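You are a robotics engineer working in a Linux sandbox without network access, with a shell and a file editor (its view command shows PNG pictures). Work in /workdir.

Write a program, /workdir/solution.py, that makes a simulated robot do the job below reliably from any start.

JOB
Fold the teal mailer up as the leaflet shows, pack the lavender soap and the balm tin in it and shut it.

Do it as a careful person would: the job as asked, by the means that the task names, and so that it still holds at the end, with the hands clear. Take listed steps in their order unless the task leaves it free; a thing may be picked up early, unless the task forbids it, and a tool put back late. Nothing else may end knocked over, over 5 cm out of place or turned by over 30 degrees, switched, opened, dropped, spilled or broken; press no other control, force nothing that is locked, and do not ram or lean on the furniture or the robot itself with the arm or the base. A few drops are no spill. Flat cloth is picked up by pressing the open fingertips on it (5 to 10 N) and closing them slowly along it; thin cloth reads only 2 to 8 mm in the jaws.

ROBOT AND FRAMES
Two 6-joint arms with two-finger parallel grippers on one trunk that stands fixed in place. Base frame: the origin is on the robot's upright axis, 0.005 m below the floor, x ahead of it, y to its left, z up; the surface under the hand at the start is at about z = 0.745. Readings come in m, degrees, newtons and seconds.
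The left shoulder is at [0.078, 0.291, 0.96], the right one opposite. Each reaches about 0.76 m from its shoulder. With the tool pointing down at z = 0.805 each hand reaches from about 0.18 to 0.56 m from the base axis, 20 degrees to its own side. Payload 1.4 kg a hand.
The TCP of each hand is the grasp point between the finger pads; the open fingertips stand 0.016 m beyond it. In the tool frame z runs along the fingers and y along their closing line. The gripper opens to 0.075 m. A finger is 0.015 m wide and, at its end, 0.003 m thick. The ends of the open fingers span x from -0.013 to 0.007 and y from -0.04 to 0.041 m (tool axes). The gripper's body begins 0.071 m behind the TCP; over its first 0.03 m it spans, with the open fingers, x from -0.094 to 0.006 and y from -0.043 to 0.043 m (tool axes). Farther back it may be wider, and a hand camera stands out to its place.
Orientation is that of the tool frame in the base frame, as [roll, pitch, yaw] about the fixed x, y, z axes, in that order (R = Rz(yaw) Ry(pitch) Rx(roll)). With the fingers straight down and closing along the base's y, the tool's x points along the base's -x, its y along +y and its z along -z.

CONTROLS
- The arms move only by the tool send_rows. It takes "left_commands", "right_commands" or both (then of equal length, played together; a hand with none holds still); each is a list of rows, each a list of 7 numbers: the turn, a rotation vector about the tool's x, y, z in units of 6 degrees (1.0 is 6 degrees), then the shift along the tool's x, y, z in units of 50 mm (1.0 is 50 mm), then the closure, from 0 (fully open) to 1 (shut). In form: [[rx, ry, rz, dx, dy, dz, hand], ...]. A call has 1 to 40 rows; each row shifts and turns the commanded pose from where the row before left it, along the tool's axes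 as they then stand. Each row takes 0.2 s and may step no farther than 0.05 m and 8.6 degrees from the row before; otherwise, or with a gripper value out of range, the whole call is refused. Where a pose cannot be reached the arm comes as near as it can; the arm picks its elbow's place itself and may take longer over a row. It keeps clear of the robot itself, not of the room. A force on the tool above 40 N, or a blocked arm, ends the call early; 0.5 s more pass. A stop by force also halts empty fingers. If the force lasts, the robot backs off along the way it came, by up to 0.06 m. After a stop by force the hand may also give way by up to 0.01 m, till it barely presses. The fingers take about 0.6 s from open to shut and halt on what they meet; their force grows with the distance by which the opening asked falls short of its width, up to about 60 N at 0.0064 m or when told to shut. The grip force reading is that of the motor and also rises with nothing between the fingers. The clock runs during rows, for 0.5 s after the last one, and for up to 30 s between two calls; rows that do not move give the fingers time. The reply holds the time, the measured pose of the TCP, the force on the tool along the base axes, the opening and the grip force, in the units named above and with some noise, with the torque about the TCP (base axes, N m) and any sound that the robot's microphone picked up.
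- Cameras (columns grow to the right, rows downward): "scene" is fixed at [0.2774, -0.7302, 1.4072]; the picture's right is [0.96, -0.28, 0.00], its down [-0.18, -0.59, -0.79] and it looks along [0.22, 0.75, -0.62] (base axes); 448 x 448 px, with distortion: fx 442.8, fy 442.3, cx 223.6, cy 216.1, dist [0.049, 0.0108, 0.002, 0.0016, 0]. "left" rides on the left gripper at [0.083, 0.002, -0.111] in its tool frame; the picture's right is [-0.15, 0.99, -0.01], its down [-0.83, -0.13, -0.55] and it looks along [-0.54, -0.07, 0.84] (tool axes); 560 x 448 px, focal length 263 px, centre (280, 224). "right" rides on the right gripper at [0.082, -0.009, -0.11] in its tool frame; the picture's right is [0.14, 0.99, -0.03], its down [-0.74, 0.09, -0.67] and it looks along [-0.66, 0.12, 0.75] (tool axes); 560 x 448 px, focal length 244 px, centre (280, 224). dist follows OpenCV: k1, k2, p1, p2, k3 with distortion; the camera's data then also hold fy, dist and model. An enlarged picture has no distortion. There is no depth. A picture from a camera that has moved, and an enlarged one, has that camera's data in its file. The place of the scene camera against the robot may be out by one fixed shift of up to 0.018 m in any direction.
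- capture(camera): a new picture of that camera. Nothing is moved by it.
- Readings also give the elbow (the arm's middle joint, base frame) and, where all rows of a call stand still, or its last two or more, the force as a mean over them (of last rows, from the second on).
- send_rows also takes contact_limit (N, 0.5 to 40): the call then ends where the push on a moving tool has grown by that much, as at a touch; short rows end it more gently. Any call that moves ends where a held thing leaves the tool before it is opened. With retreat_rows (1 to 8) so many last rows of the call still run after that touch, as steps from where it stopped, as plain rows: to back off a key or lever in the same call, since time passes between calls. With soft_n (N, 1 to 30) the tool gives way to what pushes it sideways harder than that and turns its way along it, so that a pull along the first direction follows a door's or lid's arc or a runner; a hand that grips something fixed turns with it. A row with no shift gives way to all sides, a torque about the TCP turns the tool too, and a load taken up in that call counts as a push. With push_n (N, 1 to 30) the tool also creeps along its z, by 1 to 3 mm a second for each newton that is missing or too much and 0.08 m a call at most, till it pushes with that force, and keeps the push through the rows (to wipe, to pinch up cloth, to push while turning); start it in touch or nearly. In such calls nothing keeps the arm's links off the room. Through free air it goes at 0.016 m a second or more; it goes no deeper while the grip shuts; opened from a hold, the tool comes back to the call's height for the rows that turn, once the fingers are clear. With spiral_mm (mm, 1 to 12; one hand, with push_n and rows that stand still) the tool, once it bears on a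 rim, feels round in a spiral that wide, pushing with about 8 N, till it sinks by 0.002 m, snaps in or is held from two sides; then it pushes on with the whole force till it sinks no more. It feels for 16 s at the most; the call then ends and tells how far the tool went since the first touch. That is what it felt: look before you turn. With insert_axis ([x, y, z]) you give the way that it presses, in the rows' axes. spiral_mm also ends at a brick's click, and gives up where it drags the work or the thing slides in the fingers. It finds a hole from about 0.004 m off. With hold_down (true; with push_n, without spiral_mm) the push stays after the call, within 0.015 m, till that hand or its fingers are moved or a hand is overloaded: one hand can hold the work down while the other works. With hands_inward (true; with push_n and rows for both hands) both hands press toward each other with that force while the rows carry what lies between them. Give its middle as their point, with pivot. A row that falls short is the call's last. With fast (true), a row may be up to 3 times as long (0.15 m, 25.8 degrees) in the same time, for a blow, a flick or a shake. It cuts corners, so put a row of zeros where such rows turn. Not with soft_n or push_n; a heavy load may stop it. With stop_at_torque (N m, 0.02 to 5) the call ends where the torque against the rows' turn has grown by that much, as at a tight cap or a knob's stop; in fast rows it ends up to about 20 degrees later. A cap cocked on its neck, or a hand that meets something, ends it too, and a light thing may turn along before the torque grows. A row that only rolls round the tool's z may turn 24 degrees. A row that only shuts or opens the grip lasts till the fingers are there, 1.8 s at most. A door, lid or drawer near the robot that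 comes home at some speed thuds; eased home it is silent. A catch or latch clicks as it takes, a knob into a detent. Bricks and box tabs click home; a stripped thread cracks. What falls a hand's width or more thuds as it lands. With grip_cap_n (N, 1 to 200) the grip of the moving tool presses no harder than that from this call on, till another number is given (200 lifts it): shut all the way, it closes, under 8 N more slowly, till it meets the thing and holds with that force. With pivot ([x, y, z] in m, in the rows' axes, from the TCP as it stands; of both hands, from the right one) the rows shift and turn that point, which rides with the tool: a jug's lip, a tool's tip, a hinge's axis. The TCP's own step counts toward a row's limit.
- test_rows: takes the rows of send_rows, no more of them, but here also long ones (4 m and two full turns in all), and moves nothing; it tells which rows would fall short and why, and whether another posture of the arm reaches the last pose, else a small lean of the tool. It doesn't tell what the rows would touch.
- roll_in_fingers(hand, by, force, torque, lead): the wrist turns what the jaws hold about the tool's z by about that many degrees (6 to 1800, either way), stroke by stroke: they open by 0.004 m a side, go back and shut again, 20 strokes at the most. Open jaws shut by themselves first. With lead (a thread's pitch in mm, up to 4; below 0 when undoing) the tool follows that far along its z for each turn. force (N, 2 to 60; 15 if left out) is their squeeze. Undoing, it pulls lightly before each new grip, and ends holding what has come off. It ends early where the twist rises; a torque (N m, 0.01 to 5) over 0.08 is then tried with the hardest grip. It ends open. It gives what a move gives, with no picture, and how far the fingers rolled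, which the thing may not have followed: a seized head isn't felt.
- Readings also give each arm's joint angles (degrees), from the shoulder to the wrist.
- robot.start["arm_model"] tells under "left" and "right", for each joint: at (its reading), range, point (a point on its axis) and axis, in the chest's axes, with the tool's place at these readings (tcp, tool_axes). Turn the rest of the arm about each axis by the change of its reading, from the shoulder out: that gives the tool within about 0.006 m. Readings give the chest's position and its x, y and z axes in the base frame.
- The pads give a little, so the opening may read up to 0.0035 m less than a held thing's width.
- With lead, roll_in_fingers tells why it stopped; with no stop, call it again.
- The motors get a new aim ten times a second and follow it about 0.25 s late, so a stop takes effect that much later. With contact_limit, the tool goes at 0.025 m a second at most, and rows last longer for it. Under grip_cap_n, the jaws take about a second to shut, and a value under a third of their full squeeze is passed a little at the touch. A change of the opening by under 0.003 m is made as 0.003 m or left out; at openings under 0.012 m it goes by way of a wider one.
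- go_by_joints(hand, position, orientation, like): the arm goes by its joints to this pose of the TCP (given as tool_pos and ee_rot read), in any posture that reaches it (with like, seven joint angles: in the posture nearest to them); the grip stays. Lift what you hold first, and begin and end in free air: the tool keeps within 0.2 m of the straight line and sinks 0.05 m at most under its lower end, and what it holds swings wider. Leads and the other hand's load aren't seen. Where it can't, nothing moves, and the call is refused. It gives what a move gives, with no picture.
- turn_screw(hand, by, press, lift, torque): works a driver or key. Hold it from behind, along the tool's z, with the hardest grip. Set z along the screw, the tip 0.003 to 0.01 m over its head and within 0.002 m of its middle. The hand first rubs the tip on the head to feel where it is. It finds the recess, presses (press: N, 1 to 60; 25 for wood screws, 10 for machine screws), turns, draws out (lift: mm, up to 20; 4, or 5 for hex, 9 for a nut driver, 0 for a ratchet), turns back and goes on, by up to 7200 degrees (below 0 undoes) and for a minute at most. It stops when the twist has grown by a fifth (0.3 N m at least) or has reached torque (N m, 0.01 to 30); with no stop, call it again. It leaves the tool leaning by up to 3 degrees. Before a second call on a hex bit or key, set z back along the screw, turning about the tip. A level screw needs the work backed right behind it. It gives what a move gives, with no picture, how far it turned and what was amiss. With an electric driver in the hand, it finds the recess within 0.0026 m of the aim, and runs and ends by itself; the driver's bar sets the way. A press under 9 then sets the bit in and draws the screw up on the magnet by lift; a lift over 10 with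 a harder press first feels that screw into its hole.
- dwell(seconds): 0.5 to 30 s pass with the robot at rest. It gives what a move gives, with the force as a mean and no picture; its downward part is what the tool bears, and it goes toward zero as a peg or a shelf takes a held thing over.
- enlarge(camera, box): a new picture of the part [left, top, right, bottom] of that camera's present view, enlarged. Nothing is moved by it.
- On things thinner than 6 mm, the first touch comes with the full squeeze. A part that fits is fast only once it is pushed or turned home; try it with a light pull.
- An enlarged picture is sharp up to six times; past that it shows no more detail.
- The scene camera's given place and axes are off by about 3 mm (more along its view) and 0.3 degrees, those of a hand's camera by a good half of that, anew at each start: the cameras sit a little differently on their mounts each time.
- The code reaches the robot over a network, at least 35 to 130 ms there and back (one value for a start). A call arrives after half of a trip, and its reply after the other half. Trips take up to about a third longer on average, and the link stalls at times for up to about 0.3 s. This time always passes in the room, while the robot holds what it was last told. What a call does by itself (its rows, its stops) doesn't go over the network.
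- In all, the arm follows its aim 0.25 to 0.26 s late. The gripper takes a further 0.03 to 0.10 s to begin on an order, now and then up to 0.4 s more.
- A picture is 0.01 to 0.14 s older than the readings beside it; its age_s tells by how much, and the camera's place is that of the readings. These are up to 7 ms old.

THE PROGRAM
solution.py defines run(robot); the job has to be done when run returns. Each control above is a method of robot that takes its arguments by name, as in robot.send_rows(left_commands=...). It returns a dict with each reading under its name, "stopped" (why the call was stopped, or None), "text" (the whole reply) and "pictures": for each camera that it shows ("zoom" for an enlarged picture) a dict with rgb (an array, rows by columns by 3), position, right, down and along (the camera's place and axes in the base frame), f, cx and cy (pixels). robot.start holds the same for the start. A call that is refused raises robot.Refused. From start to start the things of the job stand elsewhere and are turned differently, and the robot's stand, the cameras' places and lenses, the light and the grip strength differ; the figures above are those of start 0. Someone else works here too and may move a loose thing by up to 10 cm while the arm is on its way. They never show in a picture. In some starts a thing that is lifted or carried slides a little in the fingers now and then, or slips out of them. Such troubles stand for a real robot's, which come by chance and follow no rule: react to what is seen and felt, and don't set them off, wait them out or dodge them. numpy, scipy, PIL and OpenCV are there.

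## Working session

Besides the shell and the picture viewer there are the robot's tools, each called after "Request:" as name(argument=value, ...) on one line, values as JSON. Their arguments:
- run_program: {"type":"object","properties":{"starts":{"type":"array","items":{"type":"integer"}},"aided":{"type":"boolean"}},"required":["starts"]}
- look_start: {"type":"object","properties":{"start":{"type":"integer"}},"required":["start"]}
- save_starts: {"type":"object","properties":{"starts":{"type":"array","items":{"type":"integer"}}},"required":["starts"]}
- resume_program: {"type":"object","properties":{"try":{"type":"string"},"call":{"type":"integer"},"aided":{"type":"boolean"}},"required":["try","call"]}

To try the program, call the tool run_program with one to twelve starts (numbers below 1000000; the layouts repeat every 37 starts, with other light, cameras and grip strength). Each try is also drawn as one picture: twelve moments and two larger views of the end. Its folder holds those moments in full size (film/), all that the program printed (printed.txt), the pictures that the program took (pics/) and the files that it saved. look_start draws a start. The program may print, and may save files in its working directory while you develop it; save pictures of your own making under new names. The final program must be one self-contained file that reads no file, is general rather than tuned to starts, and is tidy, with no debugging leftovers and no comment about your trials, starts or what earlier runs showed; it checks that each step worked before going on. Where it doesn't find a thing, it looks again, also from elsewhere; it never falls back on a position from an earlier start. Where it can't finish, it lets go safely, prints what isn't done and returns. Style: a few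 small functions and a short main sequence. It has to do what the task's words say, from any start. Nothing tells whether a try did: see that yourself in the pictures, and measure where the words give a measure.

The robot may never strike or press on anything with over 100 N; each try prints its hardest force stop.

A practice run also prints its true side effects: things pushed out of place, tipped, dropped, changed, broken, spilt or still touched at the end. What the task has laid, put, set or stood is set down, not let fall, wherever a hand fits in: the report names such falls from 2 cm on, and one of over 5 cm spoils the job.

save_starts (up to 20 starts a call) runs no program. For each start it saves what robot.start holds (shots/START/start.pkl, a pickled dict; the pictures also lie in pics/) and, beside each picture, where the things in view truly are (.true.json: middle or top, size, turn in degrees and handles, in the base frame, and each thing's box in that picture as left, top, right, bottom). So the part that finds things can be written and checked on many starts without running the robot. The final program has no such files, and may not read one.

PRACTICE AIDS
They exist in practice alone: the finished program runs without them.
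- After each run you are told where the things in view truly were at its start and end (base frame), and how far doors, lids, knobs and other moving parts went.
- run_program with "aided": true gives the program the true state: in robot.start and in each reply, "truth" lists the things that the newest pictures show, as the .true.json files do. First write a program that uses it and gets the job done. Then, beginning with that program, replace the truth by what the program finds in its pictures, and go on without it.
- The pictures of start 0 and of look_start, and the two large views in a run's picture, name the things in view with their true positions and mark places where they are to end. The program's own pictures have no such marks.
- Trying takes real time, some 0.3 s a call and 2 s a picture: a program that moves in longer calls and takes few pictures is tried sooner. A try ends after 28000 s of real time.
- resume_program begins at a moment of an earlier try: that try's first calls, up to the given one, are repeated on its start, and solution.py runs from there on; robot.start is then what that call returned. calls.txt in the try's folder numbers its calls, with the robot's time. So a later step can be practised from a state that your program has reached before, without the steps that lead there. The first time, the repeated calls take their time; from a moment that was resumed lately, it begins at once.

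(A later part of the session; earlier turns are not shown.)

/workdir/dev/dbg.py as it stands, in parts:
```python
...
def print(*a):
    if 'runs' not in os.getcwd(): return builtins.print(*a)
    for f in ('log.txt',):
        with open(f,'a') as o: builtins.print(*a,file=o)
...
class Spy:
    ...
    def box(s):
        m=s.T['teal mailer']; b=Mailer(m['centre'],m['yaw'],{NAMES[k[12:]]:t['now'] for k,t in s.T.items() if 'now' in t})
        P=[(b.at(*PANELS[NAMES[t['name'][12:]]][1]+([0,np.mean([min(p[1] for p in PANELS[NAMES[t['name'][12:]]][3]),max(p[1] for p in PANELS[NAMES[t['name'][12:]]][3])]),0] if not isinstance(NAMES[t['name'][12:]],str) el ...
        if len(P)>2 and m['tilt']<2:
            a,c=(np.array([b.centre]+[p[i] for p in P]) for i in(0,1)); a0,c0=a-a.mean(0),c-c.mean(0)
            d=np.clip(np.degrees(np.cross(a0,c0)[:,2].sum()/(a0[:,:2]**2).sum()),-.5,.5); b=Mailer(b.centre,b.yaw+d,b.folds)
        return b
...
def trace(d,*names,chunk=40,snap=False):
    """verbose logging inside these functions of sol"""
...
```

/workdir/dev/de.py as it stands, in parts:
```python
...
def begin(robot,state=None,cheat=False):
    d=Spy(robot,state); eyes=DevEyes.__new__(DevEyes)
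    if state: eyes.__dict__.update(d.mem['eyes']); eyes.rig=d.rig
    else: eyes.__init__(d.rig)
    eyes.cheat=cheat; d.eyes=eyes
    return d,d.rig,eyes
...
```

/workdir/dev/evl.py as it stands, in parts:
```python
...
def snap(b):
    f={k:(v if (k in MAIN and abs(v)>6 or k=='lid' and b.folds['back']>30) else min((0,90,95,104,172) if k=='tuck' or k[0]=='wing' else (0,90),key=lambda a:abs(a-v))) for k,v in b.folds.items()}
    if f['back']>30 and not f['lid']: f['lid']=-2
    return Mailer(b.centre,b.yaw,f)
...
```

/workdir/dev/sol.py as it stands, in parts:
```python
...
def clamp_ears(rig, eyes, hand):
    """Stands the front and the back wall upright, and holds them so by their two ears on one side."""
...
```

Request:
run_program(starts=[1,2,3,5,6,7], aided=true)

```text
start 1: the program ran to its end; ended at 409 s after 313 calls; force stops 0; side effects: gift right front ear is still touched; gift left inner is still touched; picture: runs/102_start1/film.png
truly, at the start (base frame, m): teal mailer middle [0.441, -0.004, 0.748], turned -132.0 degrees; lavender soap middle [0.339, -0.403, 0.758], turned 98.0 degrees; teal mailer inside top [0.444, -0.007, 0.75], turned -132.0 degrees; balm tin middle [0.503, 0.25, 0.755], turned 106.0 degrees; teal mailer right inner wall middle [0.313, -0.147, 0.748], turned to 0.0 degrees (shut 90.0, open 0.0); teal mailer right wall top middle [0.336, -0.121, 0.748], turned to 0.0 degrees (shut 90.0, open 0.0); teal mailer right outer wall middle [0.36, -0.094, 0.748], turned to -0.0 degrees (shut 90.0, open 0.0); teal mailer right front ear middle [0.302, -0.027, 0.748], turned to -0.0 degrees (shut 90.0, open 0.0); teal mailer right back ear middle [0.433, -0.144, 0.748], turned to 0.0 degrees (shut 90.0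, open 0.0); teal mailer front wall middle [0.375, 0.055, 0.748], turned to 0.0 degrees (shut 90.0, open 0.0); teal mailer back wall middle [0.507, -0.063, 0.748], turned to -0.0 degrees (shut 90.0, open 0.0); teal mailer right lid wing middle [0.505, -0.197, 0.748], turned to 0.0 degrees (shut 90.0, open 0.0); teal mailer left front ear middle [0.449, 0.136, 0.748], turned to -0.0 degrees (shut 90.0, open 0.0); teal mailer lid middle [0.572, -0.122, 0.748], turned to -0.0 degrees (shut 90.0, open 0.0); teal mailer left outer wall middle [0.521, 0.086, 0.748], turned to -0.0 degrees (shut 90.0, open 0.0); teal mailer left back ear middle [0.579, 0.019, 0.748], turned to 0.0 degrees (shut 90.0, open 0.0)
truly, at the end (base frame, m): teal mailer middle [0.412, -0.022, 0.748], turned -100.0 degrees; lavender soap middle [0.34, -0.403, 0.758], turned 98.0 degrees; teal mailer inside top [0.416, -0.023, 0.75], turned -100.0 degrees; balm tin middle [0.472, 0.386, 0.755], turned 105.0 degrees; teal mailer left outer wall middle [0.426, 0.056, 0.78], turned to 106.2 degrees (shut 90.0, open 0.0); teal mailer right front ear middle [0.352, -0.093, 0.786], turned to 99.5 degrees (shut 90.0, open 0.0); teal mailer left wall top middle [0.424, 0.046, 0.814], turned to 10.5 degrees (shut 90.0, open 0.0); teal mailer left front ear middle [0.368, 0.051, 0.782], turned to 146.6 degrees (shut 90.0, open 0.0); teal mailer right outer wall middle [0.39, -0.141, 0.748], turned to 0.2 degrees (shut 90.0, open 0.0); teal mailer right back ear middle [0.45, -0.117, 0.788], turned to 86.1 degrees (shut 90.0, open 0.0); teal mailer left inner wall middle [0.42, 0.027, 0.844], turned to 5.5 degrees (shut 90.0, open 0.0); teal mailer left back ear middle [0.481, 0.038, 0.786], turned to 123.2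 degrees (shut 90.0, open 0.0); teal mailer right wall top middle [0.384, -0.176, 0.748], turned to 0.1 degrees (shut 90.0, open 0.0); teal mailer front wall middle [0.344, -0.01, 0.778], turned to 67.0 degrees (shut 90.0, open 0.0); teal mailer back wall middle [0.486, -0.035, 0.774], turned to 53.4 degrees (shut 90.0, open 0.0); teal mailer right inner wall middle [0.378, -0.211, 0.749], turned to -0.0 degrees (shut 90.0, open 0.0)
truly, parts that move: teal mailer right inner wall turns from 90 (shut) to 0 (open) degrees: 0 at the start, 0 to 0 on the way, -0 at the end; teal mailer right wall top turns from 90 (shut) to 0 (open) degrees: 0 at the start, 0 to 0.1 on the way, 0.1 at the end; teal mailer right outer wall turns from 90 (shut) to 0 (open) degrees: -0 at the start, -0 to 6.4 on the way, 0.2 at the end; teal mailer right front ear turns from 90 (shut) to 0 (open) degrees: -0 at the start, -1.1 to 172 on the way, 99.5 at the end; teal mailer right back ear turns from 90 (shut) to 0 (open) degrees: 0 at the start, -1.4 to 172 on the way, 86.1 at the end; teal mailer front wall turns from 90 (shut) to 0 (open) degrees: 0 at the start, 0 to 80.4 on the way, 67 at the end; teal mailer back wall turns from 90 (shut) to 0 (open) degrees: -0 at the start, -0.3 to 107.7 on the way, 53.4 at the end; teal mailer right lid wing turns from 90 (shut) to 0 (open) degrees: 0 at the start, -0.2 to 0.2 on the way, 0.2 at the end

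start 2: the program ran to its end; ended at 702 s after 524 calls; force stops 0; side effects: none; picture: runs/102_start2/film.png
truly, at the start (base frame, m): teal mailer middle [0.396, 0.016, 0.739], turned -121.0 degrees; lavender soap middle [0.492, -0.276, 0.747], turned -108.0 degrees; teal mailer inside top [0.4, 0.014, 0.74], turned -121.0 degrees; balm tin middle [0.509, 0.293, 0.747], turned -58.0 degrees; teal mailer front wall middle [0.32, 0.062, 0.739], turned to 0.0 degrees (shut 90.0, open 0.0); teal mailer left front ear middle [0.378, 0.156, 0.739], turned to -0.0 degrees (shut 90.0, open 0.0); teal mailer left outer wall middle [0.459, 0.12, 0.739], turned to -0.0 degrees (shut 90.0, open 0.0); teal mailer right front ear middle [0.264, -0.033, 0.739], turned to -0.0 degrees (shut 90.0, open 0.0); teal mailer left wall top middle [0.477, 0.151, 0.739], turned to 0.0 degrees (shut 90.0, open 0.0); teal mailer left inner wall middle [0.496, 0.181, 0.739], turned to 0.0 degrees (shut 90.0, open 0.0); teal mailer right outer wall middle [0.334, -0.087, 0.739], turned to -0.0 degrees (shut 90.0, open 0.0); teal mailer back wall middle [0.473, -0.03, 0.739], turned to -0.0 degrees (shut 90.0, open 0.0); teal mailer left back ear middle [0.528, 0.065, 0.739], turned to 0.0 degrees (shut 90.0, open 0.0); teal mailer right wall top middle [0.315, -0.118, 0.739], turned to 0.0 degrees (shut 90.0, open 0.0); teal mailer right back ear middle [0.414, -0.123, 0.739], turned to 0.0 degrees (shut 90.0, open 0.0); teal mailer right inner wall middle [0.297, -0.148, 0.739], turned to 0.0 degrees (shut 90.0, open 0.0)
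truly, at the end (base frame, m): teal mailer left wall top middle [0.354, 0.082, 0.804], turned to 87.7 degrees (shut 90.0, open 0.0); teal mailer right wall top middle [0.428, -0.072, 0.804], turned to 85.4 degrees (shut 90.0, open 0.0); teal mailer left outer wall middle [0.353, 0.085, 0.771], turned to 89.6 degrees (shut 90.0, open 0.0); teal mailer left inner wall middle [0.356, 0.078, 0.772], turned to 91.6 degrees (shut 90.0, open 0.0); teal mailer left lid wing middle [0.36, 0.074, 0.777], turned to 93.1 degrees (shut 90.0, open 0.0); teal mailer right outer wall middle [0.429, -0.075, 0.771], turned to 89.6 degrees (shut 90.0, open 0.0); teal mailer right inner wall middle [0.426, -0.069, 0.772], turned to 94.0 degrees (shut 90.0, open 0.0); teal mailer right lid wing middle [0.423, -0.059, 0.778], turned to 103.3 degrees (shut 90.0, open 0.0); teal mailer front wall middle [0.34, -0.02, 0.771], turned to 89.2 degrees (shut 90.0, open 0.0); teal mailer tuck flap middle [0.342, -0.018, 0.77], turned to 88.4 degrees (shut 90.0, open 0.0); teal mailer lid middle [0.391, 0.005, 0.801], turned to 91.2 degrees (shut 90.0, open 0.0); teal mailer back wall middle [0.442, 0.029, 0.771], turned to 91.2 degrees (shut 90.0, open 0.0)
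truly, parts that move: teal mailer front wall turns from 90 (shut) to 0 (open) degrees: 0 at the start, 0 to 92.3 on the way, 89.2 at the end; teal mailer left front ear turns from 90 (shut) to 0 (open) degrees: -0 at the start, -1.1 to 172 on the way, 89.5 at the end; teal mailer left outer wall turns from 90 (shut) to 0 (open) degrees: -0 at the start, -0 to 90.4 on the way, 89.6 at the end; teal mailer right front ear turns from 90 (shut) to 0 (open) degrees: -0 at the start, -1.1 to 172 on the way, 89.5 at the end; teal mailer left wall top turns from 90 (shut) to 0 (open) degrees: 0 at the start, 0 to 98 on the way, 87.7 at the end; teal mailer left inner wall turns from 90 (shut) to 0 (open) degrees: 0 at the start, 0 to 107.5 on the way, 91.6 at the end; teal mailer right outer wall turns from 90 (shut) to 0 (open) degrees: -0 at the start, -0 to 90.4 on the way, 89.6 at the end; teal mailer back wall turns from 90 (shut) to 0 (open) degrees: -0 at the start, -0.2 to 105.7 on the way, 91.2 at the end

start 3: the program ran to its end; ended at 422 s after 318 calls; force stops 1, the hardest at 40 N; side effects: gift right front ear is still touched; gift left side is still touched; gift left roll is still touched; picture: runs/102_start3/film.png
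truly, at the start (base frame, m): teal mailer middle [0.251, 0.115, 0.749], turned -98.0 degrees; lavender soap middle [0.388, -0.111, 0.758], turned -10.0 degrees; teal mailer inside top [0.255, 0.114, 0.75], turned -98.0 degrees; balm tin middle [0.396, 0.421, 0.756], turned 158.0 degrees; teal mailer right inner wall middle [0.225, -0.076, 0.749], turned to 0.0 degrees (shut 90.0, open 0.0); teal mailer left inner wall middle [0.277, 0.305, 0.749], turned to 0.0 degrees (shut 90.0, open 0.0); teal mailer right wall top middle [0.23, -0.041, 0.749], turned to 0.0 degrees (shut 90.0, open 0.0); teal mailer left wall top middle [0.272, 0.27, 0.749], turned to 0.0 degrees (shut 90.0, open 0.0); teal mailer right back ear middle [0.323, -0.006, 0.749], turned to 0.0 degrees (shut 90.0, open 0.0); teal mailer right outer wall middle [0.235, -0.005, 0.749], turned to -0.0 degrees (shut 90.0, open 0.0); teal mailer right lid wing middle [0.412, -0.009, 0.749], turned to 0.0 degrees (shut 90.0, open 0.0); teal mailer left outer wall middle [0.267, 0.235, 0.749], turned to -0.0 degrees (shut 90.0, open 0.0)
truly, at the end (base frame, m): teal mailer middle [0.392, -0.006, 0.749], turned -93.0 degrees; lavender soap middle [0.463, -0.393, 0.758], turned 1.0 degrees; balm tin middle [0.396, 0.421, 0.756], turned 158.0 degrees; teal mailer left wall top middle [0.395, 0.065, 0.815], turned to 27.6 degrees (shut 90.0, open 0.0); teal mailer right front ear middle [0.347, -0.086, 0.786], turned to 96.6 degrees (shut 90.0, open 0.0); teal mailer left inner wall middle [0.394, 0.033, 0.828], turned to 29.4 degrees (shut 90.0, open 0.0); teal mailer left back ear middle [0.45, 0.063, 0.786], turned to 121.6 degrees (shut 90.0, open 0.0); teal mailer left outer wall middle [0.396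, 0.074, 0.781], turned to 102.8 degrees (shut 90.0, open 0.0); teal mailer right outer wall middle [0.386, -0.127, 0.749], turned to 0.3 degrees (shut 90.0, open 0.0); teal mailer right back ear middle [0.44, -0.101, 0.788], turned to 73.8 degrees (shut 90.0, open 0.0); teal mailer right wall top middle [0.385, -0.163, 0.749], turned to 0.0 degrees (shut 90.0, open 0.0); teal mailer left front ear middle [0.34, 0.058, 0.782], turned to 152.9 degrees (shut 90.0, open 0.0); teal mailer front wall middle [0.326, -0.003, 0.779], turned to 73.0 degrees (shut 90.0, open 0.0); teal mailer left lid wing middle [0.515, 0.089, 0.852], turned to 1.1 degrees (shut 90.0, open 0.0); teal mailer back wall middle [0.465, -0.01, 0.777], turned to 58.4 degrees (shut 90.0, open 0.0); teal mailer right inner wall middle [0.383, -0.198, 0.749], turned to 0.0 degrees (shut 90.0, open 0.0)
truly, parts that move: teal mailer right inner wall turns from 90 (shut) to 0 (open) degrees: 0 at the start, 0 to 0 on the way, 0 at the end; teal mailer left inner wall turns from 90 (shut) to 0 (open) degrees: 0 at the start, 0 to 52 on the way, 29.4 at the end; teal mailer right wall top turns from 90 (shut) to 0 (open) degrees: 0 at the start, 0 to 0 on the way, 0 at the end; teal mailer left wall top turns from 90 (shut) to 0 (open) degrees: 0 at the start, 0 to 38.9 on the way, 27.6 at the end; teal mailer right back ear turns from 90 (shut) to 0 (open) degrees: 0 at the start, -1.4 to 172 on the way, 73.8 at the end; teal mailer right outer wall turns from 90 (shut) to 0 (open) degrees: -0 at the start, -0 to 6 on the way, 0.3 at the end; teal mailer right lid wing turns from 90 (shut) to 0 (open) degrees: 0 at the start, 0 to 0.8 on the way, 0.8 at the end; teal mailer left outer wall turns from 90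 (shut) to 0 (open) degrees: -0 at the start, -0 to 103 on the way, 102.8 at the end

start 5: the program ran to its end; ended at 381 s after 301 calls; force stops 0; side effects: gift right front ear is still touched; gift lid is still touched; gift flap is still touched; picture: runs/102_start5/film.png
truly, at the start (base frame, m): teal mailer middle [0.439, 0.144, 0.733], turned -132.0 degrees; lavender soap middle [0.411, -0.209, 0.742], turned -79.0 degrees; teal mailer inside top [0.442, 0.142, 0.734], turned -132.0 degrees; balm tin middle [0.281, 0.329, 0.741], turned -24.0 degrees; teal mailer front wall middle [0.374, 0.204, 0.733], turned to 0.0 degrees (shut 90.0, open 0.0); teal mailer right front ear middle [0.3, 0.123, 0.733], turned to -0.0 degrees (shut 90.0, open 0.0); teal mailer left front ear middle [0.449, 0.285, 0.733], turned to -0.0 degrees (shut 90.0, open 0.0); teal mailer right inner wall middle [0.31, 0.003, 0.733], turned to 0.0 degrees (shut 90.0, open 0.0); teal mailer right outer wall middle [0.358, 0.055, 0.733], turned to -0.0 degrees (shut 90.0, open 0.0); teal mailer right wall top middle [0.333, 0.029, 0.733], turned to 0.0 degrees (shut 90.0, open 0.0); teal mailer left outer wall middle [0.521, 0.234, 0.733], turned to -0.0 degrees (shut 90.0, open 0.0); teal mailer left wall top middle [0.545, 0.26, 0.733], turned to 0.0 degrees (shut 90.0, open 0.0); teal mailer right back ear middle [0.43, 0.004, 0.733], turned to 0.0 degrees (shut 90.0, open 0.0); teal mailer back wall middle [0.505, 0.084, 0.733], turned to -0.0 degrees (shut 90.0, open 0.0); teal mailer left inner wall middle [0.569, 0.286, 0.733], turned to 0.0 degrees (shut 90.0, open 0.0); teal mailer left back ear middle [0.578, 0.166, 0.733], turned to 0.0 degrees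 (shut 90.0, open 0.0)
truly, at the end (base frame, m): teal mailer middle [0.374, 0.005, 0.733], turned -86.0 degrees; lavender soap middle [0.46, -0.392, 0.742], turned 1.0 degrees; teal mailer inside top [0.378, 0.005, 0.735], turned -86.0 degrees; balm tin middle [0.456, 0.401, 0.741], turned 36.0 degrees; teal mailer right front ear middle [0.34, -0.083, 0.77], turned to 88.1 degrees (shut 90.0, open 0.0); teal mailer right back ear middle [0.422, -0.082, 0.77], turned to 76.9 degrees (shut 90.0, open 0.0); teal mailer right outer wall middle [0.382, -0.116, 0.733], turned to 0.4 degrees (shut 90.0, open 0.0); teal mailer left lid wing middle [0.444, 0.111, 0.85], turned to 0.8 degrees (shut 90.0, open 0.0); teal mailer right wall top middle [0.385, -0.151, 0.734], turned to 0.0 degrees (shut 90.0, open 0.0); teal mailer tuck flap middle [0.457, 0.011, 0.934], turned to -0.5 degrees (shut 90.0, open 0.0); teal mailer lid middle [0.452, 0.011, 0.85], turned to 12.4 degrees (shut 90.0, open 0.0); teal mailer front wall middle [0.309, 0.001, 0.764], turned to 74.7 degrees (shut 90.0, open 0.0); teal mailer right inner wall middle [0.387, -0.187, 0.734], turned to -0.0 degrees (shut 90.0, open 0.0); teal mailer back wall middle [0.439, 0.01, 0.764], turned to 74.0 degrees (shut 90.0, open 0.0); teal mailer right lid wing middle [0.459, -0.09, 0.851], turned to 0.0 degrees (shut 90.0, open 0.0); teal mailer left back ear middle [0.409, 0.092, 0.77], turned to 90.3 degrees (shut 90.0, open 0.0)
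truly, parts that move: teal mailer front wall turns from 90 (shut) to 0 (open) degrees: 0 at the start, 0 to 81 on the way, 74.7 at the end; teal mailer right front ear turns from 90 (shut) to 0 (open) degrees: -0 at the start, -1.2 to 172 on the way, 88.1 at the end; teal mailer left front ear turns from 90 (shut) to 0 (open) degrees: -0 at the start, -1.2 to 172 on the way, 91.1 at the end; teal mailer right inner wall turns from 90 (shut) to 0 (open) degrees: 0 at the start, 0 to 0 on the way, -0 at the end; teal mailer right outer wall turns from 90 (shut) to 0 (open) degrees: -0 at the start, -0 to 0.7 on the way, 0.4 at the end; teal mailer right wall top turns from 90 (shut) to 0 (open) degrees: 0 at the start, 0 to 0.1 on the way, 0 at the end; teal mailer left outer wall turns from 90 (shut) to 0 (open) degrees: -0 at the start, -0 to 0.7 on the way, 0.4 at the end; teal mailer left wall top turns from 90 (shut) to 0 (open) degrees: 0 at the start, 0 to 0 on the way, 0 at the end

start 6: the program ran to its end; ended at 371 s after 279 calls; force stops 0; side effects: gift right front ear is still touched; gift lid is still touched; gift flap is still touched; gift right dust is still touched; picture: runs/102_start6/film.png
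truly, at the start (base frame, m): teal mailer middle [0.404, -0.042, 0.738], turned 164.0 degrees; lavender soap middle [0.346, -0.379, 0.748], turned -127.0 degrees; teal mailer inside top [0.403, -0.046, 0.739], turned 164.0 degrees; balm tin middle [0.402, 0.222, 0.745], turned -13.0 degrees; teal mailer right front ear middle [0.322, 0.072, 0.738], turned to -0.0 degrees (shut 90.0, open 0.0); teal mailer tuck flap middle [0.332, -0.293, 0.738], turned to -0.0 degrees (shut 90.0, open 0.0); teal mailer lid middle [0.355, -0.212, 0.738], turned to -0.0 degrees (shut 90.0, open 0.0); teal mailer right outer wall middle [0.287, -0.009, 0.738], turned to -0.0 degrees (shut 90.0, open 0.0); teal mailer left lid wing middle [0.452, -0.24, 0.738], turned to 0.0 degrees (shut 90.0, open 0.0); teal mailer right wall top middle [0.253, 0.001, 0.738], turned to 0.0 degrees (shut 90.0, open 0.0); teal mailer front wall middle [0.428, 0.043, 0.738], turned to 0.0 degrees (shut 90.0, open 0.0); teal mailer right inner wall middle [0.219, 0.01, 0.738], turned to 0.0 degrees (shut 90.0, open 0.0); teal mailer right lid wing middle [0.258, -0.184, 0.738], turned to 0.0 degrees (shut 90.0, open 0.0); teal mailer back wall middle [0.379, -0.128, 0.738], turned to -0.0 degrees (shut 90.0, open 0.0); teal mailer left back ear middle [0.485, -0.157, 0.738], turned to 0.0 degrees (shut 90.0, open 0.0); teal mailer right back ear middle [0.274, -0.096, 0.738], turned to 0.0 degrees (shut 90.0, open 0.0)
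truly, at the end (base frame, m): teal mailer middle [0.384, 0.013, 0.738], turned -85.0 degrees; lavender soap middle [0.477, -0.396, 0.748], turned -180.0 degrees; teal mailer inside top [0.388, 0.014, 0.739], turned -85.0 degrees; balm tin middle [0.473, 0.401, 0.745], turned -12.0 degrees; teal mailer right back ear middle [0.428, -0.08, 0.77], turned to 61.1 degrees (shut 90.0, open 0.0); teal mailer right outer wall middle [0.394, -0.107, 0.738], turned to 0.3 degrees (shut 90.0, open 0.0); teal mailer right front ear middle [0.358, -0.075, 0.77], turned to 87.8 degrees (shut 90.0, open 0.0); teal mailer left lid wing middle [0.442, 0.119, 0.857], turned to 1.3 degrees (shut 90.0, open 0.0); teal mailer tuck flap middle [0.46, 0.019, 0.94], turned to -0.2 degrees (shut 90.0, open 0.0); teal mailer right wall top middle [0.397, -0.143, 0.738], turned to 0.0 degrees (shut 90.0, open 0.0); teal mailer lid middle [0.45, 0.019, 0.857], turned to -3.8 degrees (shut 90.0, open 0.0); teal mailer back wall middle [0.442, 0.018, 0.77], turned to 87.0 degrees (shut 90.0, open 0.0); teal mailer right lid wing middle [0.441, -0.077, 0.859], turned to 44.3 degrees (shut 90.0, open 0.0); teal mailer right inner wall middle [0.399, -0.178, 0.738], turned to -0.0 degrees (shut 90.0, open 0.0); teal mailer front wall middle [0.326, 0.009, 0.77], turned to 86.5 degrees (shut 90.0, open 0.0); teal mailer left back ear middle [0.41, 0.1, 0.77], turned to 91.6 degrees (shut 90.0, open 0.0)
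truly, parts that move: teal mailer right front ear turns from 90 (shut) to 0 (open) degrees: -0 at the start, -1.2 to 172 on the way, 87.8 at the end; teal mailer tuck flap turns from 90 (shut) to 0 (open) degrees: -0 at the start, -1.1 to 7.2 on the way, -0.2 at the end; teal mailer lid turns from 90 (shut) to 0 (open) degrees: -0 at the start, -9.8 to 47.2 on the way, -3.8 at the end; teal mailer right outer wall turns from 90 (shut) to 0 (open) degrees: -0 at the start, -0 to 0.7 on the way, 0.3 at the end; teal mailer left lid wing turns from 90 (shut) to 0 (open) degrees: 0 at the start, 0 to 1.4 on the way, 1.3 at the end; teal mailer right wall top turns from 90 (shut) to 0 (open) degrees: 0 at the start, 0 to 0 on the way, 0 at the end; teal mailer front wall turns from 90 (shut) to 0 (open) degrees: 0 at the start, -0.1 to 92.4 on the way, 86.5 at the end; teal mailer right inner wall turns from 90 (shut) to 0 (open) degrees: 0 at the start, 0 to 0 on the way, -0 at the end

start 7: the program ran to its end; ended at 589 s after 454 calls; force stops 0; side effects: none; picture: runs/102_start7/film.png
truly, at the start (base frame, m): teal mailer middle [0.395, 0.124, 0.736], turned 166.0 degrees; lavender soap middle [0.334, 0.462, 0.745], turned -56.0 degrees; teal mailer inside top [0.394, 0.12, 0.737], turned 166.0 degrees; balm tin middle [0.372, -0.307, 0.743], turned 153.0 degrees; teal mailer right front ear middle [0.308, 0.235, 0.736], turned to -0.0 degrees (shut 90.0, open 0.0); teal mailer right outer wall middle [0.277, 0.152, 0.736], turned to -0.0 degrees (shut 90.0, open 0.0); teal mailer front wall middle [0.416, 0.21, 0.736], turned to 0.0 degrees (shut 90.0, open 0.0); teal mailer right wall top middle [0.242, 0.16, 0.736], turned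 to 0.0 degrees (shut 90.0, open 0.0); teal mailer right inner wall middle [0.208, 0.169, 0.736], turned to 0.0 degrees (shut 90.0, open 0.0); teal mailer right back ear middle [0.268, 0.064, 0.736], turned to 0.0 degrees (shut 90.0, open 0.0); teal mailer back wall middle [0.374, 0.037, 0.736], turned to -0.0 degrees (shut 90.0, open 0.0); teal mailer left front ear middle [0.522, 0.183, 0.736], turned to -0.0 degrees (shut 90.0, open 0.0); teal mailer left outer wall middle [0.513, 0.095, 0.736], turned to -0.0 degrees (shut 90.0, open 0.0); teal mailer left wall top middle [0.547, 0.087, 0.736], turned to 0.0 degrees (shut 90.0, open 0.0); teal mailer right lid wing middle [0.255, -0.024, 0.736], turned to 0.0 degrees (shut 90.0, open 0.0); teal mailer left back ear middle [0.481, 0.013, 0.736], turned to 0.0 degrees (shut 90.0, open 0.0)
truly, at the end (base frame, m): teal mailer left wall top middle [0.363, 0.077, 0.801], turned to 89.2 degrees (shut 90.0, open 0.0); teal mailer right wall top middle [0.422, -0.083, 0.801], turned to 88.2 degrees (shut 90.0, open 0.0); teal mailer left outer wall middle [0.361, 0.08, 0.768], turned to 89.6 degrees (shut 90.0, open 0.0); teal mailer left inner wall middle [0.364, 0.073, 0.769], turned to 90.1 degrees (shut 90.0, open 0.0); teal mailer left lid wing middle [0.367, 0.068, 0.774], turned to 94.0 degrees (shut 90.0, open 0.0); teal mailer right outer wall middle [0.423, -0.086, 0.768], turned to 89.6 degrees (shut 90.0, open 0.0); teal mailer right inner wall middle [0.42, -0.08, 0.769], turned to 91.2 degrees (shut 90.0, open 0.0); teal mailer right lid wing middle [0.418, -0.07, 0.775], turned to 103.2 degrees (shut 90.0, open 0.0); teal mailer front wall middle [0.339, -0.023, 0.768], turned to 89.2 degrees (shut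 90.0, open 0.0); teal mailer tuck flap middle [0.342, -0.022, 0.767], turned to 88.3 degrees (shut 90.0, open 0.0); teal mailer lid middle [0.392, -0.003, 0.798], turned to 91.3 degrees (shut 90.0, open 0.0); teal mailer back wall middle [0.445, 0.016, 0.768], turned to 91.1 degrees (shut 90.0, open 0.0)
truly, parts that move: teal mailer right front ear turns from 90 (shut) to 0 (open) degrees: -0 at the start, -1.2 to 172 on the way, 89.5 at the end; teal mailer right outer wall turns from 90 (shut) to 0 (open) degrees: -0 at the start, -0 to 90.4 on the way, 89.6 at the end; teal mailer front wall turns from 90 (shut) to 0 (open) degrees: 0 at the start, 0 to 92.4 on the way, 89.2 at the end; teal mailer right wall top turns from 90 (shut) to 0 (open) degrees: 0 at the start, 0 to 99.3 on the way, 88.2 at the end; teal mailer right inner wall turns from 90 (shut) to 0 (open) degrees: 0 at the start, 0 to 108.5 on the way, 91.2 at the end; teal mailer right back ear turns from 90 (shut) to 0 (open) degrees: 0 at the start, -1.4 to 172 on the way, 89.5 at the end; teal mailer back wall turns from 90 (shut) to 0 (open) degrees: -0 at the start, -1.5 to 109.5 on the way, 91.1 at the end; teal mailer left front ear turns from 90 (shut) to 0 (open) degrees: -0 at the start, -1.2 to 172 on the way, 89.5 at the end
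```

```bash
cd /workdir && dev/sm 6
```

```text
=== 102_start1 ? a132 b168 c193 d254 J  -22 -4 -25 -6
[198] square_up box[378 -3 749] y-92 t1 F70 B83 L4 | d[-0.6 5.2 -1. ] dy0.7 B86/83 L0/4
[300] clamp_ears box[391 0 748] y-87 F69 B63 L2 | d[1.4 0.6 0. ] dy0.4 F92/69 be+90/86
EXC Failure('an inner side wall does not roll down') ['<lambda>:58', 'fold_side:1182', 'pinch_side:1141', 'require:26']
[312] exc box[412 -22 748] y-100 l[-100 -12 27] e[-6 8 4] f[-2 1 3] g0.0 r[74 1 16] e[8 2 1] f[3 -2 18] g2.0 F67 B54 L2 fe+100 fe-147 be-123 o-106 t-11 i-6
=== 102_start2  a141 b177 c202 d261(F86 B87)** e328** f396 g444 h491 i508 j523 J  -27 -23 -21 -13
[328] fold_side box[391 6 739] y-87 F86 B87 L-3 | d[1.2 4.5 0. ] dy2.5 L2/-3 t-90/87 i-90/93
END [523] press_lid box[391 5 739] y-65 soap[37 3 11] tin[-32 0 11] F89 B91 L91 T88 t+85 w+103 w-93 
=== 102_start3 ? a133 b169 c194 d254 J  -20 -5 -24 -3
 # 264 {'stopped': 'stopped in row 29 (right hand): the force on the tool passed its limit at 40 N'}
[305] clamp_ears box[381 6 749] y-86 F74 B63 L2 be+74 | d[ 0.8 -0.6 0. ] dy0.1 F83/74 be+90/74
EXC Failure('an inner side wall does not roll down') ['<lambda>:58', 'fold_side:1182', 'pinch_side:1141', 'require:26']
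[317] exc box[392 -6 749] y-93 l[-76 43 61] e[4 36 38] f[-3 -1 11] g0.0 r[83 8 15] e[5 1 0] f[-1 -2 14] g1.6 F73 B58 L2 fe+97 be+74 fe-153 be-122 o-103 t-28 i-29
=== 102_start5  a140 b176 c201 d261 J  -26 -8 -24 -5
[261] fold_ears box[375 3 733] y-88 F56 B76 L13 | d[-0. -0.8 0. ] dy0.2 
EXC Failure('the ears are not between the jaws') ['<lambda>:58', 'clamp_ears:1097', 'require:26']
[300] exc box[374 5 733] y-86 l[-50 89 141] e[-4 7 -3] f[2 -1 4] g2.3 r[93 16 17] e[1 7 4] f[-1 1 0] g1.1 F75 B74 L12 be+77
=== 102_start6  a122 b166 c191 d250 J  -36 -7 -21 -5
[250] fold_ears box[391 12 738] y-87 F56 B74 L14 be+78 w+62 | d[ 0.4 -0.4 0. ] dy0.0 be+90/78 w+0/62
EXC Failure('the ears are not between the jaws') ['<lambda>:58', 'clamp_ears:1097', 'require:26']
[278] exc box[384 13 738] y-85 l[-53 66 145] e[-6 -7 -2] f[1 -2 5] g2.2 r[93 18 17] e[2 4 3] f[-1 2 2] g0.0 F86 B87 L-4 be+61 w+44
=== 102_start7  a108 b144 c169 d228(F86 B87)** e281** f326 g373 h421 i438 j453 J  -23 -4 -33 -5
[426] turn_by_lid box[402 2 736] y-71 soap[-39 7 12] tin[27 4 10] F90 B91 L2 w+172 w-94 | d[0.8 5. 0. ] dy1.0 
END [453] press_lid box[392 -3 736] y-70 soap[-38 3 12] tin[27 2 10] F89 B91 L91 T88 w+103 w-94 
```

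```bash
cd /workdir && cp -r src bak/src_102; for s in 1 3 5 6; do echo == $s; grep -A3 "calibrated" runs/102_start$s/log.txt | tail -4 | cut -c1-150; grep -A1 "fold_ears" runs/102_start$s/log.txt | grep -v '^--'| tr -d '\n' | sed 's/  */ /g'; echo; done; sed -n '/MARK.*\/a/,/MARK.*\/c/p' runs/102_start6/log.txt | grep -v look
```

```text
== 1
[132] calibrated True d[-0.5 -4.8 -4.7] dy1.2 
     scene 10.79 11.59 2.47 0.01 -0.90 -0.88
     left 0.92 -2.07 -1.69 -0.19 -0.06 -0.11 -1.83 1.27 -0.59 1.47 0.07 2.63 -0.10 -0.02 0.05 0.65 0.02 0.13 -0.22 0.97
     right 1.63 -0.25 -5.07 -0.15 -0.01 -0.08 1.08 -0.19 0.68 -3.64 0.47 -2.84 -0.07 0.06 0.05 0.47 0.05 0.22 -0.04 1.04
[219] fold_ears box[390 -2 748] y-93 t0 F55 B80 L10 fe-91 be-91 look d[0. 2.3 0. ] dy0.7 B84/80 L4/10[254] fold_ears box[389 -3 748] y-91 t0 F56 B78 L11 fe+91 be+91 fe-91 be-91 look d[0.4 0.2 0. ] dy0.1 
== 3
[133] calibrated True d[-8.3 0.8 -4.5] dy-0.9 
     scene -2.73 6.85 7.65 -0.15 0.42 0.30
     left -0.33 0.78 -1.38 -0.17 -0.00 -0.03 0.59 -0.12 0.48 -3.53 1.41 1.87 -0.11 0.06 0.05 0.40 -0.12 0.09 -0.24 0.71
     right -0.55 -1.38 -2.78 -0.19 0.02 0.07 -1.11 0.95 -0.57 -0.20 0.27 2.71 -0.12 -0.00 0.05 0.47 0.02 0.06 -0.11 0.69
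[222] fold_ears box[378 6 749] y-90 t0 F56 B80 L9 fe-91 be-91 look d[0.1 0.1 0. ] dy0.2 B83/80 L3/9[254] fold_ears box[378 4 749] y-88 t0 F56 B76 L13 fe+92 be+91 fe-91 be-91 look d[0.1 0.4 0. ] dy0.2 
== 5
[140] calibrated True d[-12.9 0.8 -5.2] dy-0.5 
     scene 10.63 5.72 0.80 -0.02 0.37 0.38
     left 1.46 -0.96 -0.93 -0.18 0.05 -0.01 0.28 0.19 0.17 -3.92 0.42 1.36 -0.08 0.02 0.03 0.40 0.00 0.14 -0.16 0.85
     right 0.13 0.36 -1.22 -0.12 0.10 0.06 -0.71 0.46 -0.17 -2.41 0.49 -1.20 -0.08 0.03 0.04 0.51 -0.05 0.13 -0.11 0.75
[226] fold_ears box[372 7 733] y-91 t0 F56 B76 L13 fe-91 be-90 look d[ 0.8 -1.2 0. ] dy0.1 [261] fold_ears box[375 3 733] y-88 t0 F56 B76 L13 fe+91 be+90 fe-91 be-90 look d[-0. -0.8 0. ] dy0.2 
== 6
[122] calibrated True d[ 3.1 4.2 -4.3] dy-0.6 
     scene 5.68 5.35 5.01 -0.01 0.39 0.68
     left -1.74 1.87 0.83 -0.13 0.08 0.09 0.60 0.20 0.54 -0.69 1.26 1.62 -0.11 0.04 0.05 0.48 -0.14 0.08 -0.23 0.85
     right 0.65 0.02 -0.68 -0.08 0.05 0.01 -1.32 0.74 0.18 1.19 -0.87 -1.62 -0.10 0.01 0.06 0.57 -0.05 0.11 -0.22 0.72
[218] fold_ears box[385 4 738] y-91 t0 F57 B74 L14 fe-91 be-92 look d[-0.9 -0.2 0. ] dy-0.2 [250] fold_ears box[391 12 738] y-87 t0 F56 B74 L14 fe+91 be+78 w+62 fe-90 be-92 look d[ 0.4 -0.4 0. ] dy0.0 be+90/78 w+0/62
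MARK 102_start6/a call 122
[134] find_blank box[371 74 738] y166 t0 
[143] take_front box[374 78 738] y166 t0 
[153] take_front box[374 77 738] y166 t0 F22
[166] raise_front box[371 40 738] y-168 t0 F70
MARK 102_start6/b call 166
[180] take_flat_lid box[371 42 738] y-168 t0 F71 L16
[191] raise_back box[372 38 738] y-167 t0 F70 B83 L3
MARK 102_start6/c call 191
```

```bash
cd /workdir && cat > solution.py <<'E'
import sys; sys.path.insert(0,'/workdir/dev')
from de import *
def run(robot):
    d,rig,eyes=begin(robot,'102_start5/d')
    j=rig.jaws
    def jaws(h,g,**k):
        d.snap('j',at=eyes.box.at(85,0,50),w=.11); d.snap('j',cam='right'); r=j(h,g,**k); return r
    rig.jaws=jaws
    trace(d,'clamp_ears',chunk=5)
    try: sol.clamp_ears(rig,eyes,'right')
    except Failure as e: print(e)
E
```

```text
(no output)
```

Request:
resume_program(try="102_start5", call=261, aided=true)

```text
start 5: the program ran to its end; ended at 396 s after 65 calls; force stops 0; side effects: gift right front ear is still touched; picture: runs/103_start5/film.png
truly, at the start (base frame, m): teal mailer middle [0.439, 0.144, 0.733], turned -132.0 degrees; lavender soap middle [0.411, -0.209, 0.742], turned -79.0 degrees; teal mailer inside top [0.442, 0.142, 0.734], turned -132.0 degrees; balm tin middle [0.281, 0.329, 0.741], turned -24.0 degrees; teal mailer front wall middle [0.374, 0.204, 0.733], turned to 0.0 degrees (shut 90.0, open 0.0); teal mailer right front ear middle [0.3, 0.123, 0.733], turned to -0.0 degrees (shut 90.0, open 0.0); teal mailer left front ear middle [0.449, 0.285, 0.733], turned to -0.0 degrees (shut 90.0, open 0.0); teal mailer right inner wall middle [0.31, 0.003, 0.733], turned to 0.0 degrees (shut 90.0, open 0.0); teal mailer right outer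 wall middle [0.358, 0.055, 0.733], turned to -0.0 degrees (shut 90.0, open 0.0); teal mailer right wall top middle [0.333, 0.029, 0.733], turned to 0.0 degrees (shut 90.0, open 0.0); teal mailer left outer wall middle [0.521, 0.234, 0.733], turned to -0.0 degrees (shut 90.0, open 0.0); teal mailer left wall top middle [0.545, 0.26, 0.733], turned to 0.0 degrees (shut 90.0, open 0.0); teal mailer right back ear middle [0.43, 0.004, 0.733], turned to 0.0 degrees (shut 90.0, open 0.0); teal mailer back wall middle [0.505, 0.084, 0.733], turned to -0.0 degrees (shut 90.0, open 0.0); teal mailer left inner wall middle [0.569, 0.286, 0.733], turned to 0.0 degrees (shut 90.0, open 0.0); teal mailer left back ear middle [0.578, 0.166, 0.733], turned to 0.0 degrees (shut 90.0, open 0.0)
truly, at the end (base frame, m): teal mailer middle [0.378, 0.004, 0.733], turned -86.0 degrees; lavender soap middle [0.46, -0.392, 0.742], turned 1.0 degrees; balm tin middle [0.456, 0.401, 0.741], turned 36.0 degrees; teal mailer right front ear middle [0.34, -0.084, 0.771], turned to 89.9 degrees (shut 90.0, open 0.0); teal mailer right outer wall middle [0.387, -0.116, 0.733], turned to 0.5 degrees (shut 90.0, open 0.0); teal mailer right back ear middle [0.432, -0.077, 0.772], turned to 88.5 degrees (shut 90.0, open 0.0); teal mailer right wall top middle [0.39, -0.152, 0.734], turned to 0.0 degrees (shut 90.0, open 0.0); teal mailer front wall middle [0.31, -0.001, 0.763], turned to 68.9 degrees (shut 90.0, open 0.0); teal mailer right inner wall middle [0.392, -0.187, 0.734], turned to -0.0 degrees (shut 90.0, open 0.0); teal mailer back wall middle [0.449, 0.01, 0.762], turned to 63.1 degrees (shut 90.0, open 0.0); teal mailer right lid wing middle [0.494, -0.088, 0.841], turned to 0.0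 degrees (shut 90.0, open 0.0); teal mailer lid middle [0.486, 0.013, 0.841], turned to 2.1 degrees (shut 90.0, open 0.0); teal mailer left front ear middle [0.327, 0.085, 0.771], turned to 91.1 degrees (shut 90.0, open 0.0); teal mailer left back ear middle [0.419, 0.093, 0.772], turned to 90.3 degrees (shut 90.0, open 0.0); teal mailer left outer wall middle [0.368, 0.125, 0.733], turned to 0.4 degrees (shut 90.0, open 0.0); teal mailer tuck flap middle [0.521, 0.015, 0.917], turned to -0.4 degrees (shut 90.0, open 0.0)
truly, parts that move: teal mailer front wall turns from 90 (shut) to 0 (open) degrees: 0 at the start, 0 to 81 on the way, 68.9 at the end; teal mailer right front ear turns from 90 (shut) to 0 (open) degrees: -0 at the start, -1.2 to 172 on the way, 89.9 at the end; teal mailer left front ear turns from 90 (shut) to 0 (open) degrees: -0 at the start, -1.2 to 172 on the way, 91.1 at the end; teal mailer right inner wall turns from 90 (shut) to 0 (open) degrees: 0 at the start, 0 to 0 on the way, -0 at the end; teal mailer right outer wall turns from 90 (shut) to 0 (open) degrees: -0 at the start, -0 to 0.7 on the way, 0.5 at the end; teal mailer right wall top turns from 90 (shut) to 0 (open) degrees: 0 at the start, 0 to 0.1 on the way, 0 at the end; teal mailer left outer wall turns from 90 (shut) to 0 (open) degrees: -0 at the start, -0 to 0.7 on the way, 0.4 at the end; teal mailer left wall top turns from 90 (shut) to 0 (open) degrees: 0 at the start, 0 to 0 on the way, 0 at the end
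```

```bash
cd /workdir && dev/lg 1 | cut -c1-170
```

```text
=== 103_start5
> clamp_ears
[265] . box[373 2 733] y-87 l[-52 82 141] e[-2 6 -3] f[-1 0 9] g2.3 F57 B79 L8
[266] . box[373 2 733] y-87 l[-53 82 141] e[-2 6 -3] f[-3 1 12] g2.3 F57 B79 L8
[267] . box[373 2 733] y-87 r[216 -18 118] e[127 -39 25] f[-1 -1 1] g26.0 F57 B80 L8
[268] . box[373 2 733] y-87 r[88 14 86] e[0 -7 -7] f[0 0 0] g26.0 F57 B80 L8
[269] . box[373 2 733] y-87 r[88 18 34] e[0 22 15] f[-1 0 0] g26.0 F57 B80 L8
[270] . box[373 2 733] y-87 r[89 -5 17] e[0 0 -2] f[0 1 1] g26.0 F57 B80 L8
[271] . box[373 2 733] y-87 r[90 -4 19] e[2 0 0] f[0 1 -1] g26.0 F57 B80 L8
[272] . box[373 2 733] y-87 r[90 -6 18] e[1 -2 -2] f[1 1 -2] g26.0 F57 B80 L8
[276] . box[373 2 733] y-87 r[90 -5 19] e[2 -1 -1] f[0 1 -2] g8.0 F57 B80 L8
[277] . box[373 2 733] y-87 r[86 -2 13] e[-3 -35 2] f[1 -1 2] g8.2 F58 B80 L7
[278] . box[373 2 733] y-87 r[88 12 17] e[-2 -21 5] f[0 -5 9] g8.2 F68 B80 L7
[279] . box[373 2 733] y-87 r[87 12 15] e[-2 -21 4] f[0 -8 16] g8.2 F68 B80 L8 fe+95
[280] . box[373 2 733] y-87 r[85 11 12] e[-4 -22 1] f[0 -11 18] g8.2 F70 B79 L8 fe+96
[281] . box[373 2 733] y-87 r[84 12 10] e[-5 -21 -1] f[2 -14 23] g8.2 F70 B78 L9 fe+98
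[282] . box[373 2 733] y-87 r[83 11 9] e[-6 -22 -2] f[2 -18 30] g8.2 F71 B78 L10 fe+99 be+94
[283] . box[373 2 733] y-87 l[-53 81 140] e[-3 5 -4] f[0 5 14] g2.3 r[83 11 8] e[-6 -22 -3] f[3 -17 33] g8.2 F72 B78 L9 fe+99 be+94
[284] . box[373 2 733] y-87 l[-52 81 140] e[-2 5 -4] f[-1 4 10] g2.3 F72 B79 L9 fe+99 be+94
[286] . box[373 2 733] y-87 l[-52 82 141] e[-2 3 -3] f[0 2 8] g2.3 F72 B79 L9 fe+99 be+94
[288] . box[373 2 733] y-87 l[-52 84 142] e[-2 4 -3] f[1 2 6] g2.3 F72 B78 L9 fe+99 be+94
[289] . box[376 3 733] y-86 l[-51 83 142] e[-3 4 -3] f[1 0 4] g2.3 F71 B78 L9 fe+98
[290] . box[378 4 733] y-85 l[-50 83 142] e[-3 5 -2] f[1 0 3] g2.3 F71 B78 L9 fe+97
[291] . box[378 4 733] y-85 l[-50 85 142] e[-4 6 -2] f[0 -1 4] g2.3 F71 B78 L9 fe+97
[292] . box[378 4 733] y-85 l[-50 87 142] e[-4 7 -2] f[0 -1 2] g2.3 F71 B77 L10 fe+97
[293] . box[378 4 733] y-85 r[85 10 9] e[-6 -15 -3] f[1 -11 23] g8.0 F71 B77 L10 fe+97
[294] . box[378 4 733] y-85 r[85 11 9] e[-6 -14 -2] f[0 -11 20] g8.0 F71 B77 L10 fe+97
[295] . box[378 4 733] y-85 r[88 11 10] e[-4 -12 -1] f[0 -6 13] g8.0 F71 B77 L10 fe+96
[296] . box[378 4 733] y-85 r[88 11 11] e[-3 -11 -1] f[-1 -5 11] g8.0 F71 B77 L10 fe+95
[297] . box[378 4 733] y-85 r[89 11 11] e[-3 -10 -1] f[-1 -7 12] g8.0 F70 B77 L10 fe+95
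[298] . box[378 4 733] y-85 r[89 11 12] e[-3 -9 -1] f[-1 -5 11] g8.0 F70 B77 L10 fe+95
[299] . box[378 4 733] y-85 r[88 11 12] e[-3 -8 -1] f[-1 -5 8] g8.0 F70 B77 L10 fe+95
[300] . box[378 4 733] y-85 r[88 11 12] e[-3 -6 0] f[-1 -5 9] g8.0 F70 B77 L10 fe+95
[301] . box[378 4 733] y-85 r[88 12 13] e[-3 -5 0] f[-1 -4 6] g8.0 F70 B77 L10 fe+95
[302] . box[378 4 733] y-85 r[89 11 13] e[-2 -4 0] f[-1 -2 5] g8.0 F70 B77 L10 fe+94
[304] . box[378 4 733] y-85 r[89 12 14] e[-2 -2 0] f[0 -2 4] g8.0 F70 B77 L10
[306] . box[378 4 733] y-85 r[90 12 14] e[-1 0 1] f[-1 -2 2] g8.0 F70 B77 L10
[307] . box[378 4 733] y-85 r[89 12 15] e[-2 1 2] f[-1 1 0] g8.0 F69 B77 L10
[309] . box[378 4 733] y-85 r[89 11 15] e[-2 3 2] f[-1 1 1] g8.0 F69 B77 L10
[311] . box[378 4 733] y-86 r[89 11 15] e[-1 5 2] f[0 0 0] g8.0 F69 B77 L10
[315] . box[378 4 733] y-86 r[90 11 16] e[0 5 3] f[0 1 0] g1.7 F69 B77 L10
[316] . box[378 4 733] y-86 l[-50 89 143] e[0 2 0] f[-1 -3 0] g2.3 r[92 10 15] e[2 0 -1] f[-1 1 7] g1.7 F69 B76 L10
[317] . box[378 4 733] y-86 r[92 10 14] e[2 -1 -2] f[-1 -1 12] g1.7 F69 B76 L10
[320] . box[378 4 733] y-86 l[-52 90 141] e[-1 2 -1] f[-1 -2 0] g40.3 F69 B75 L4
[321] . box[378 4 733] y-86 l[-115 97 217] e[0 3 -2] f[0 1 0] g40.3 F69 B63 L2
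[322] . box[378 4 733] y-86 l[-250 -3 217] e[31 54 15] f[0 1 1] g0.0 F69 B63 L2
[323] . box[378 4 733] y-86 l[-280 -58 200] e[1 -1 -2] f[-1 0 1] g0.0 F69 B63 L2
[326] clamp_ears box[378 4 733] y-86 F69 B63 L2 | d[ 0.1 -0.8 0. ] dy0.1 F75/69
```

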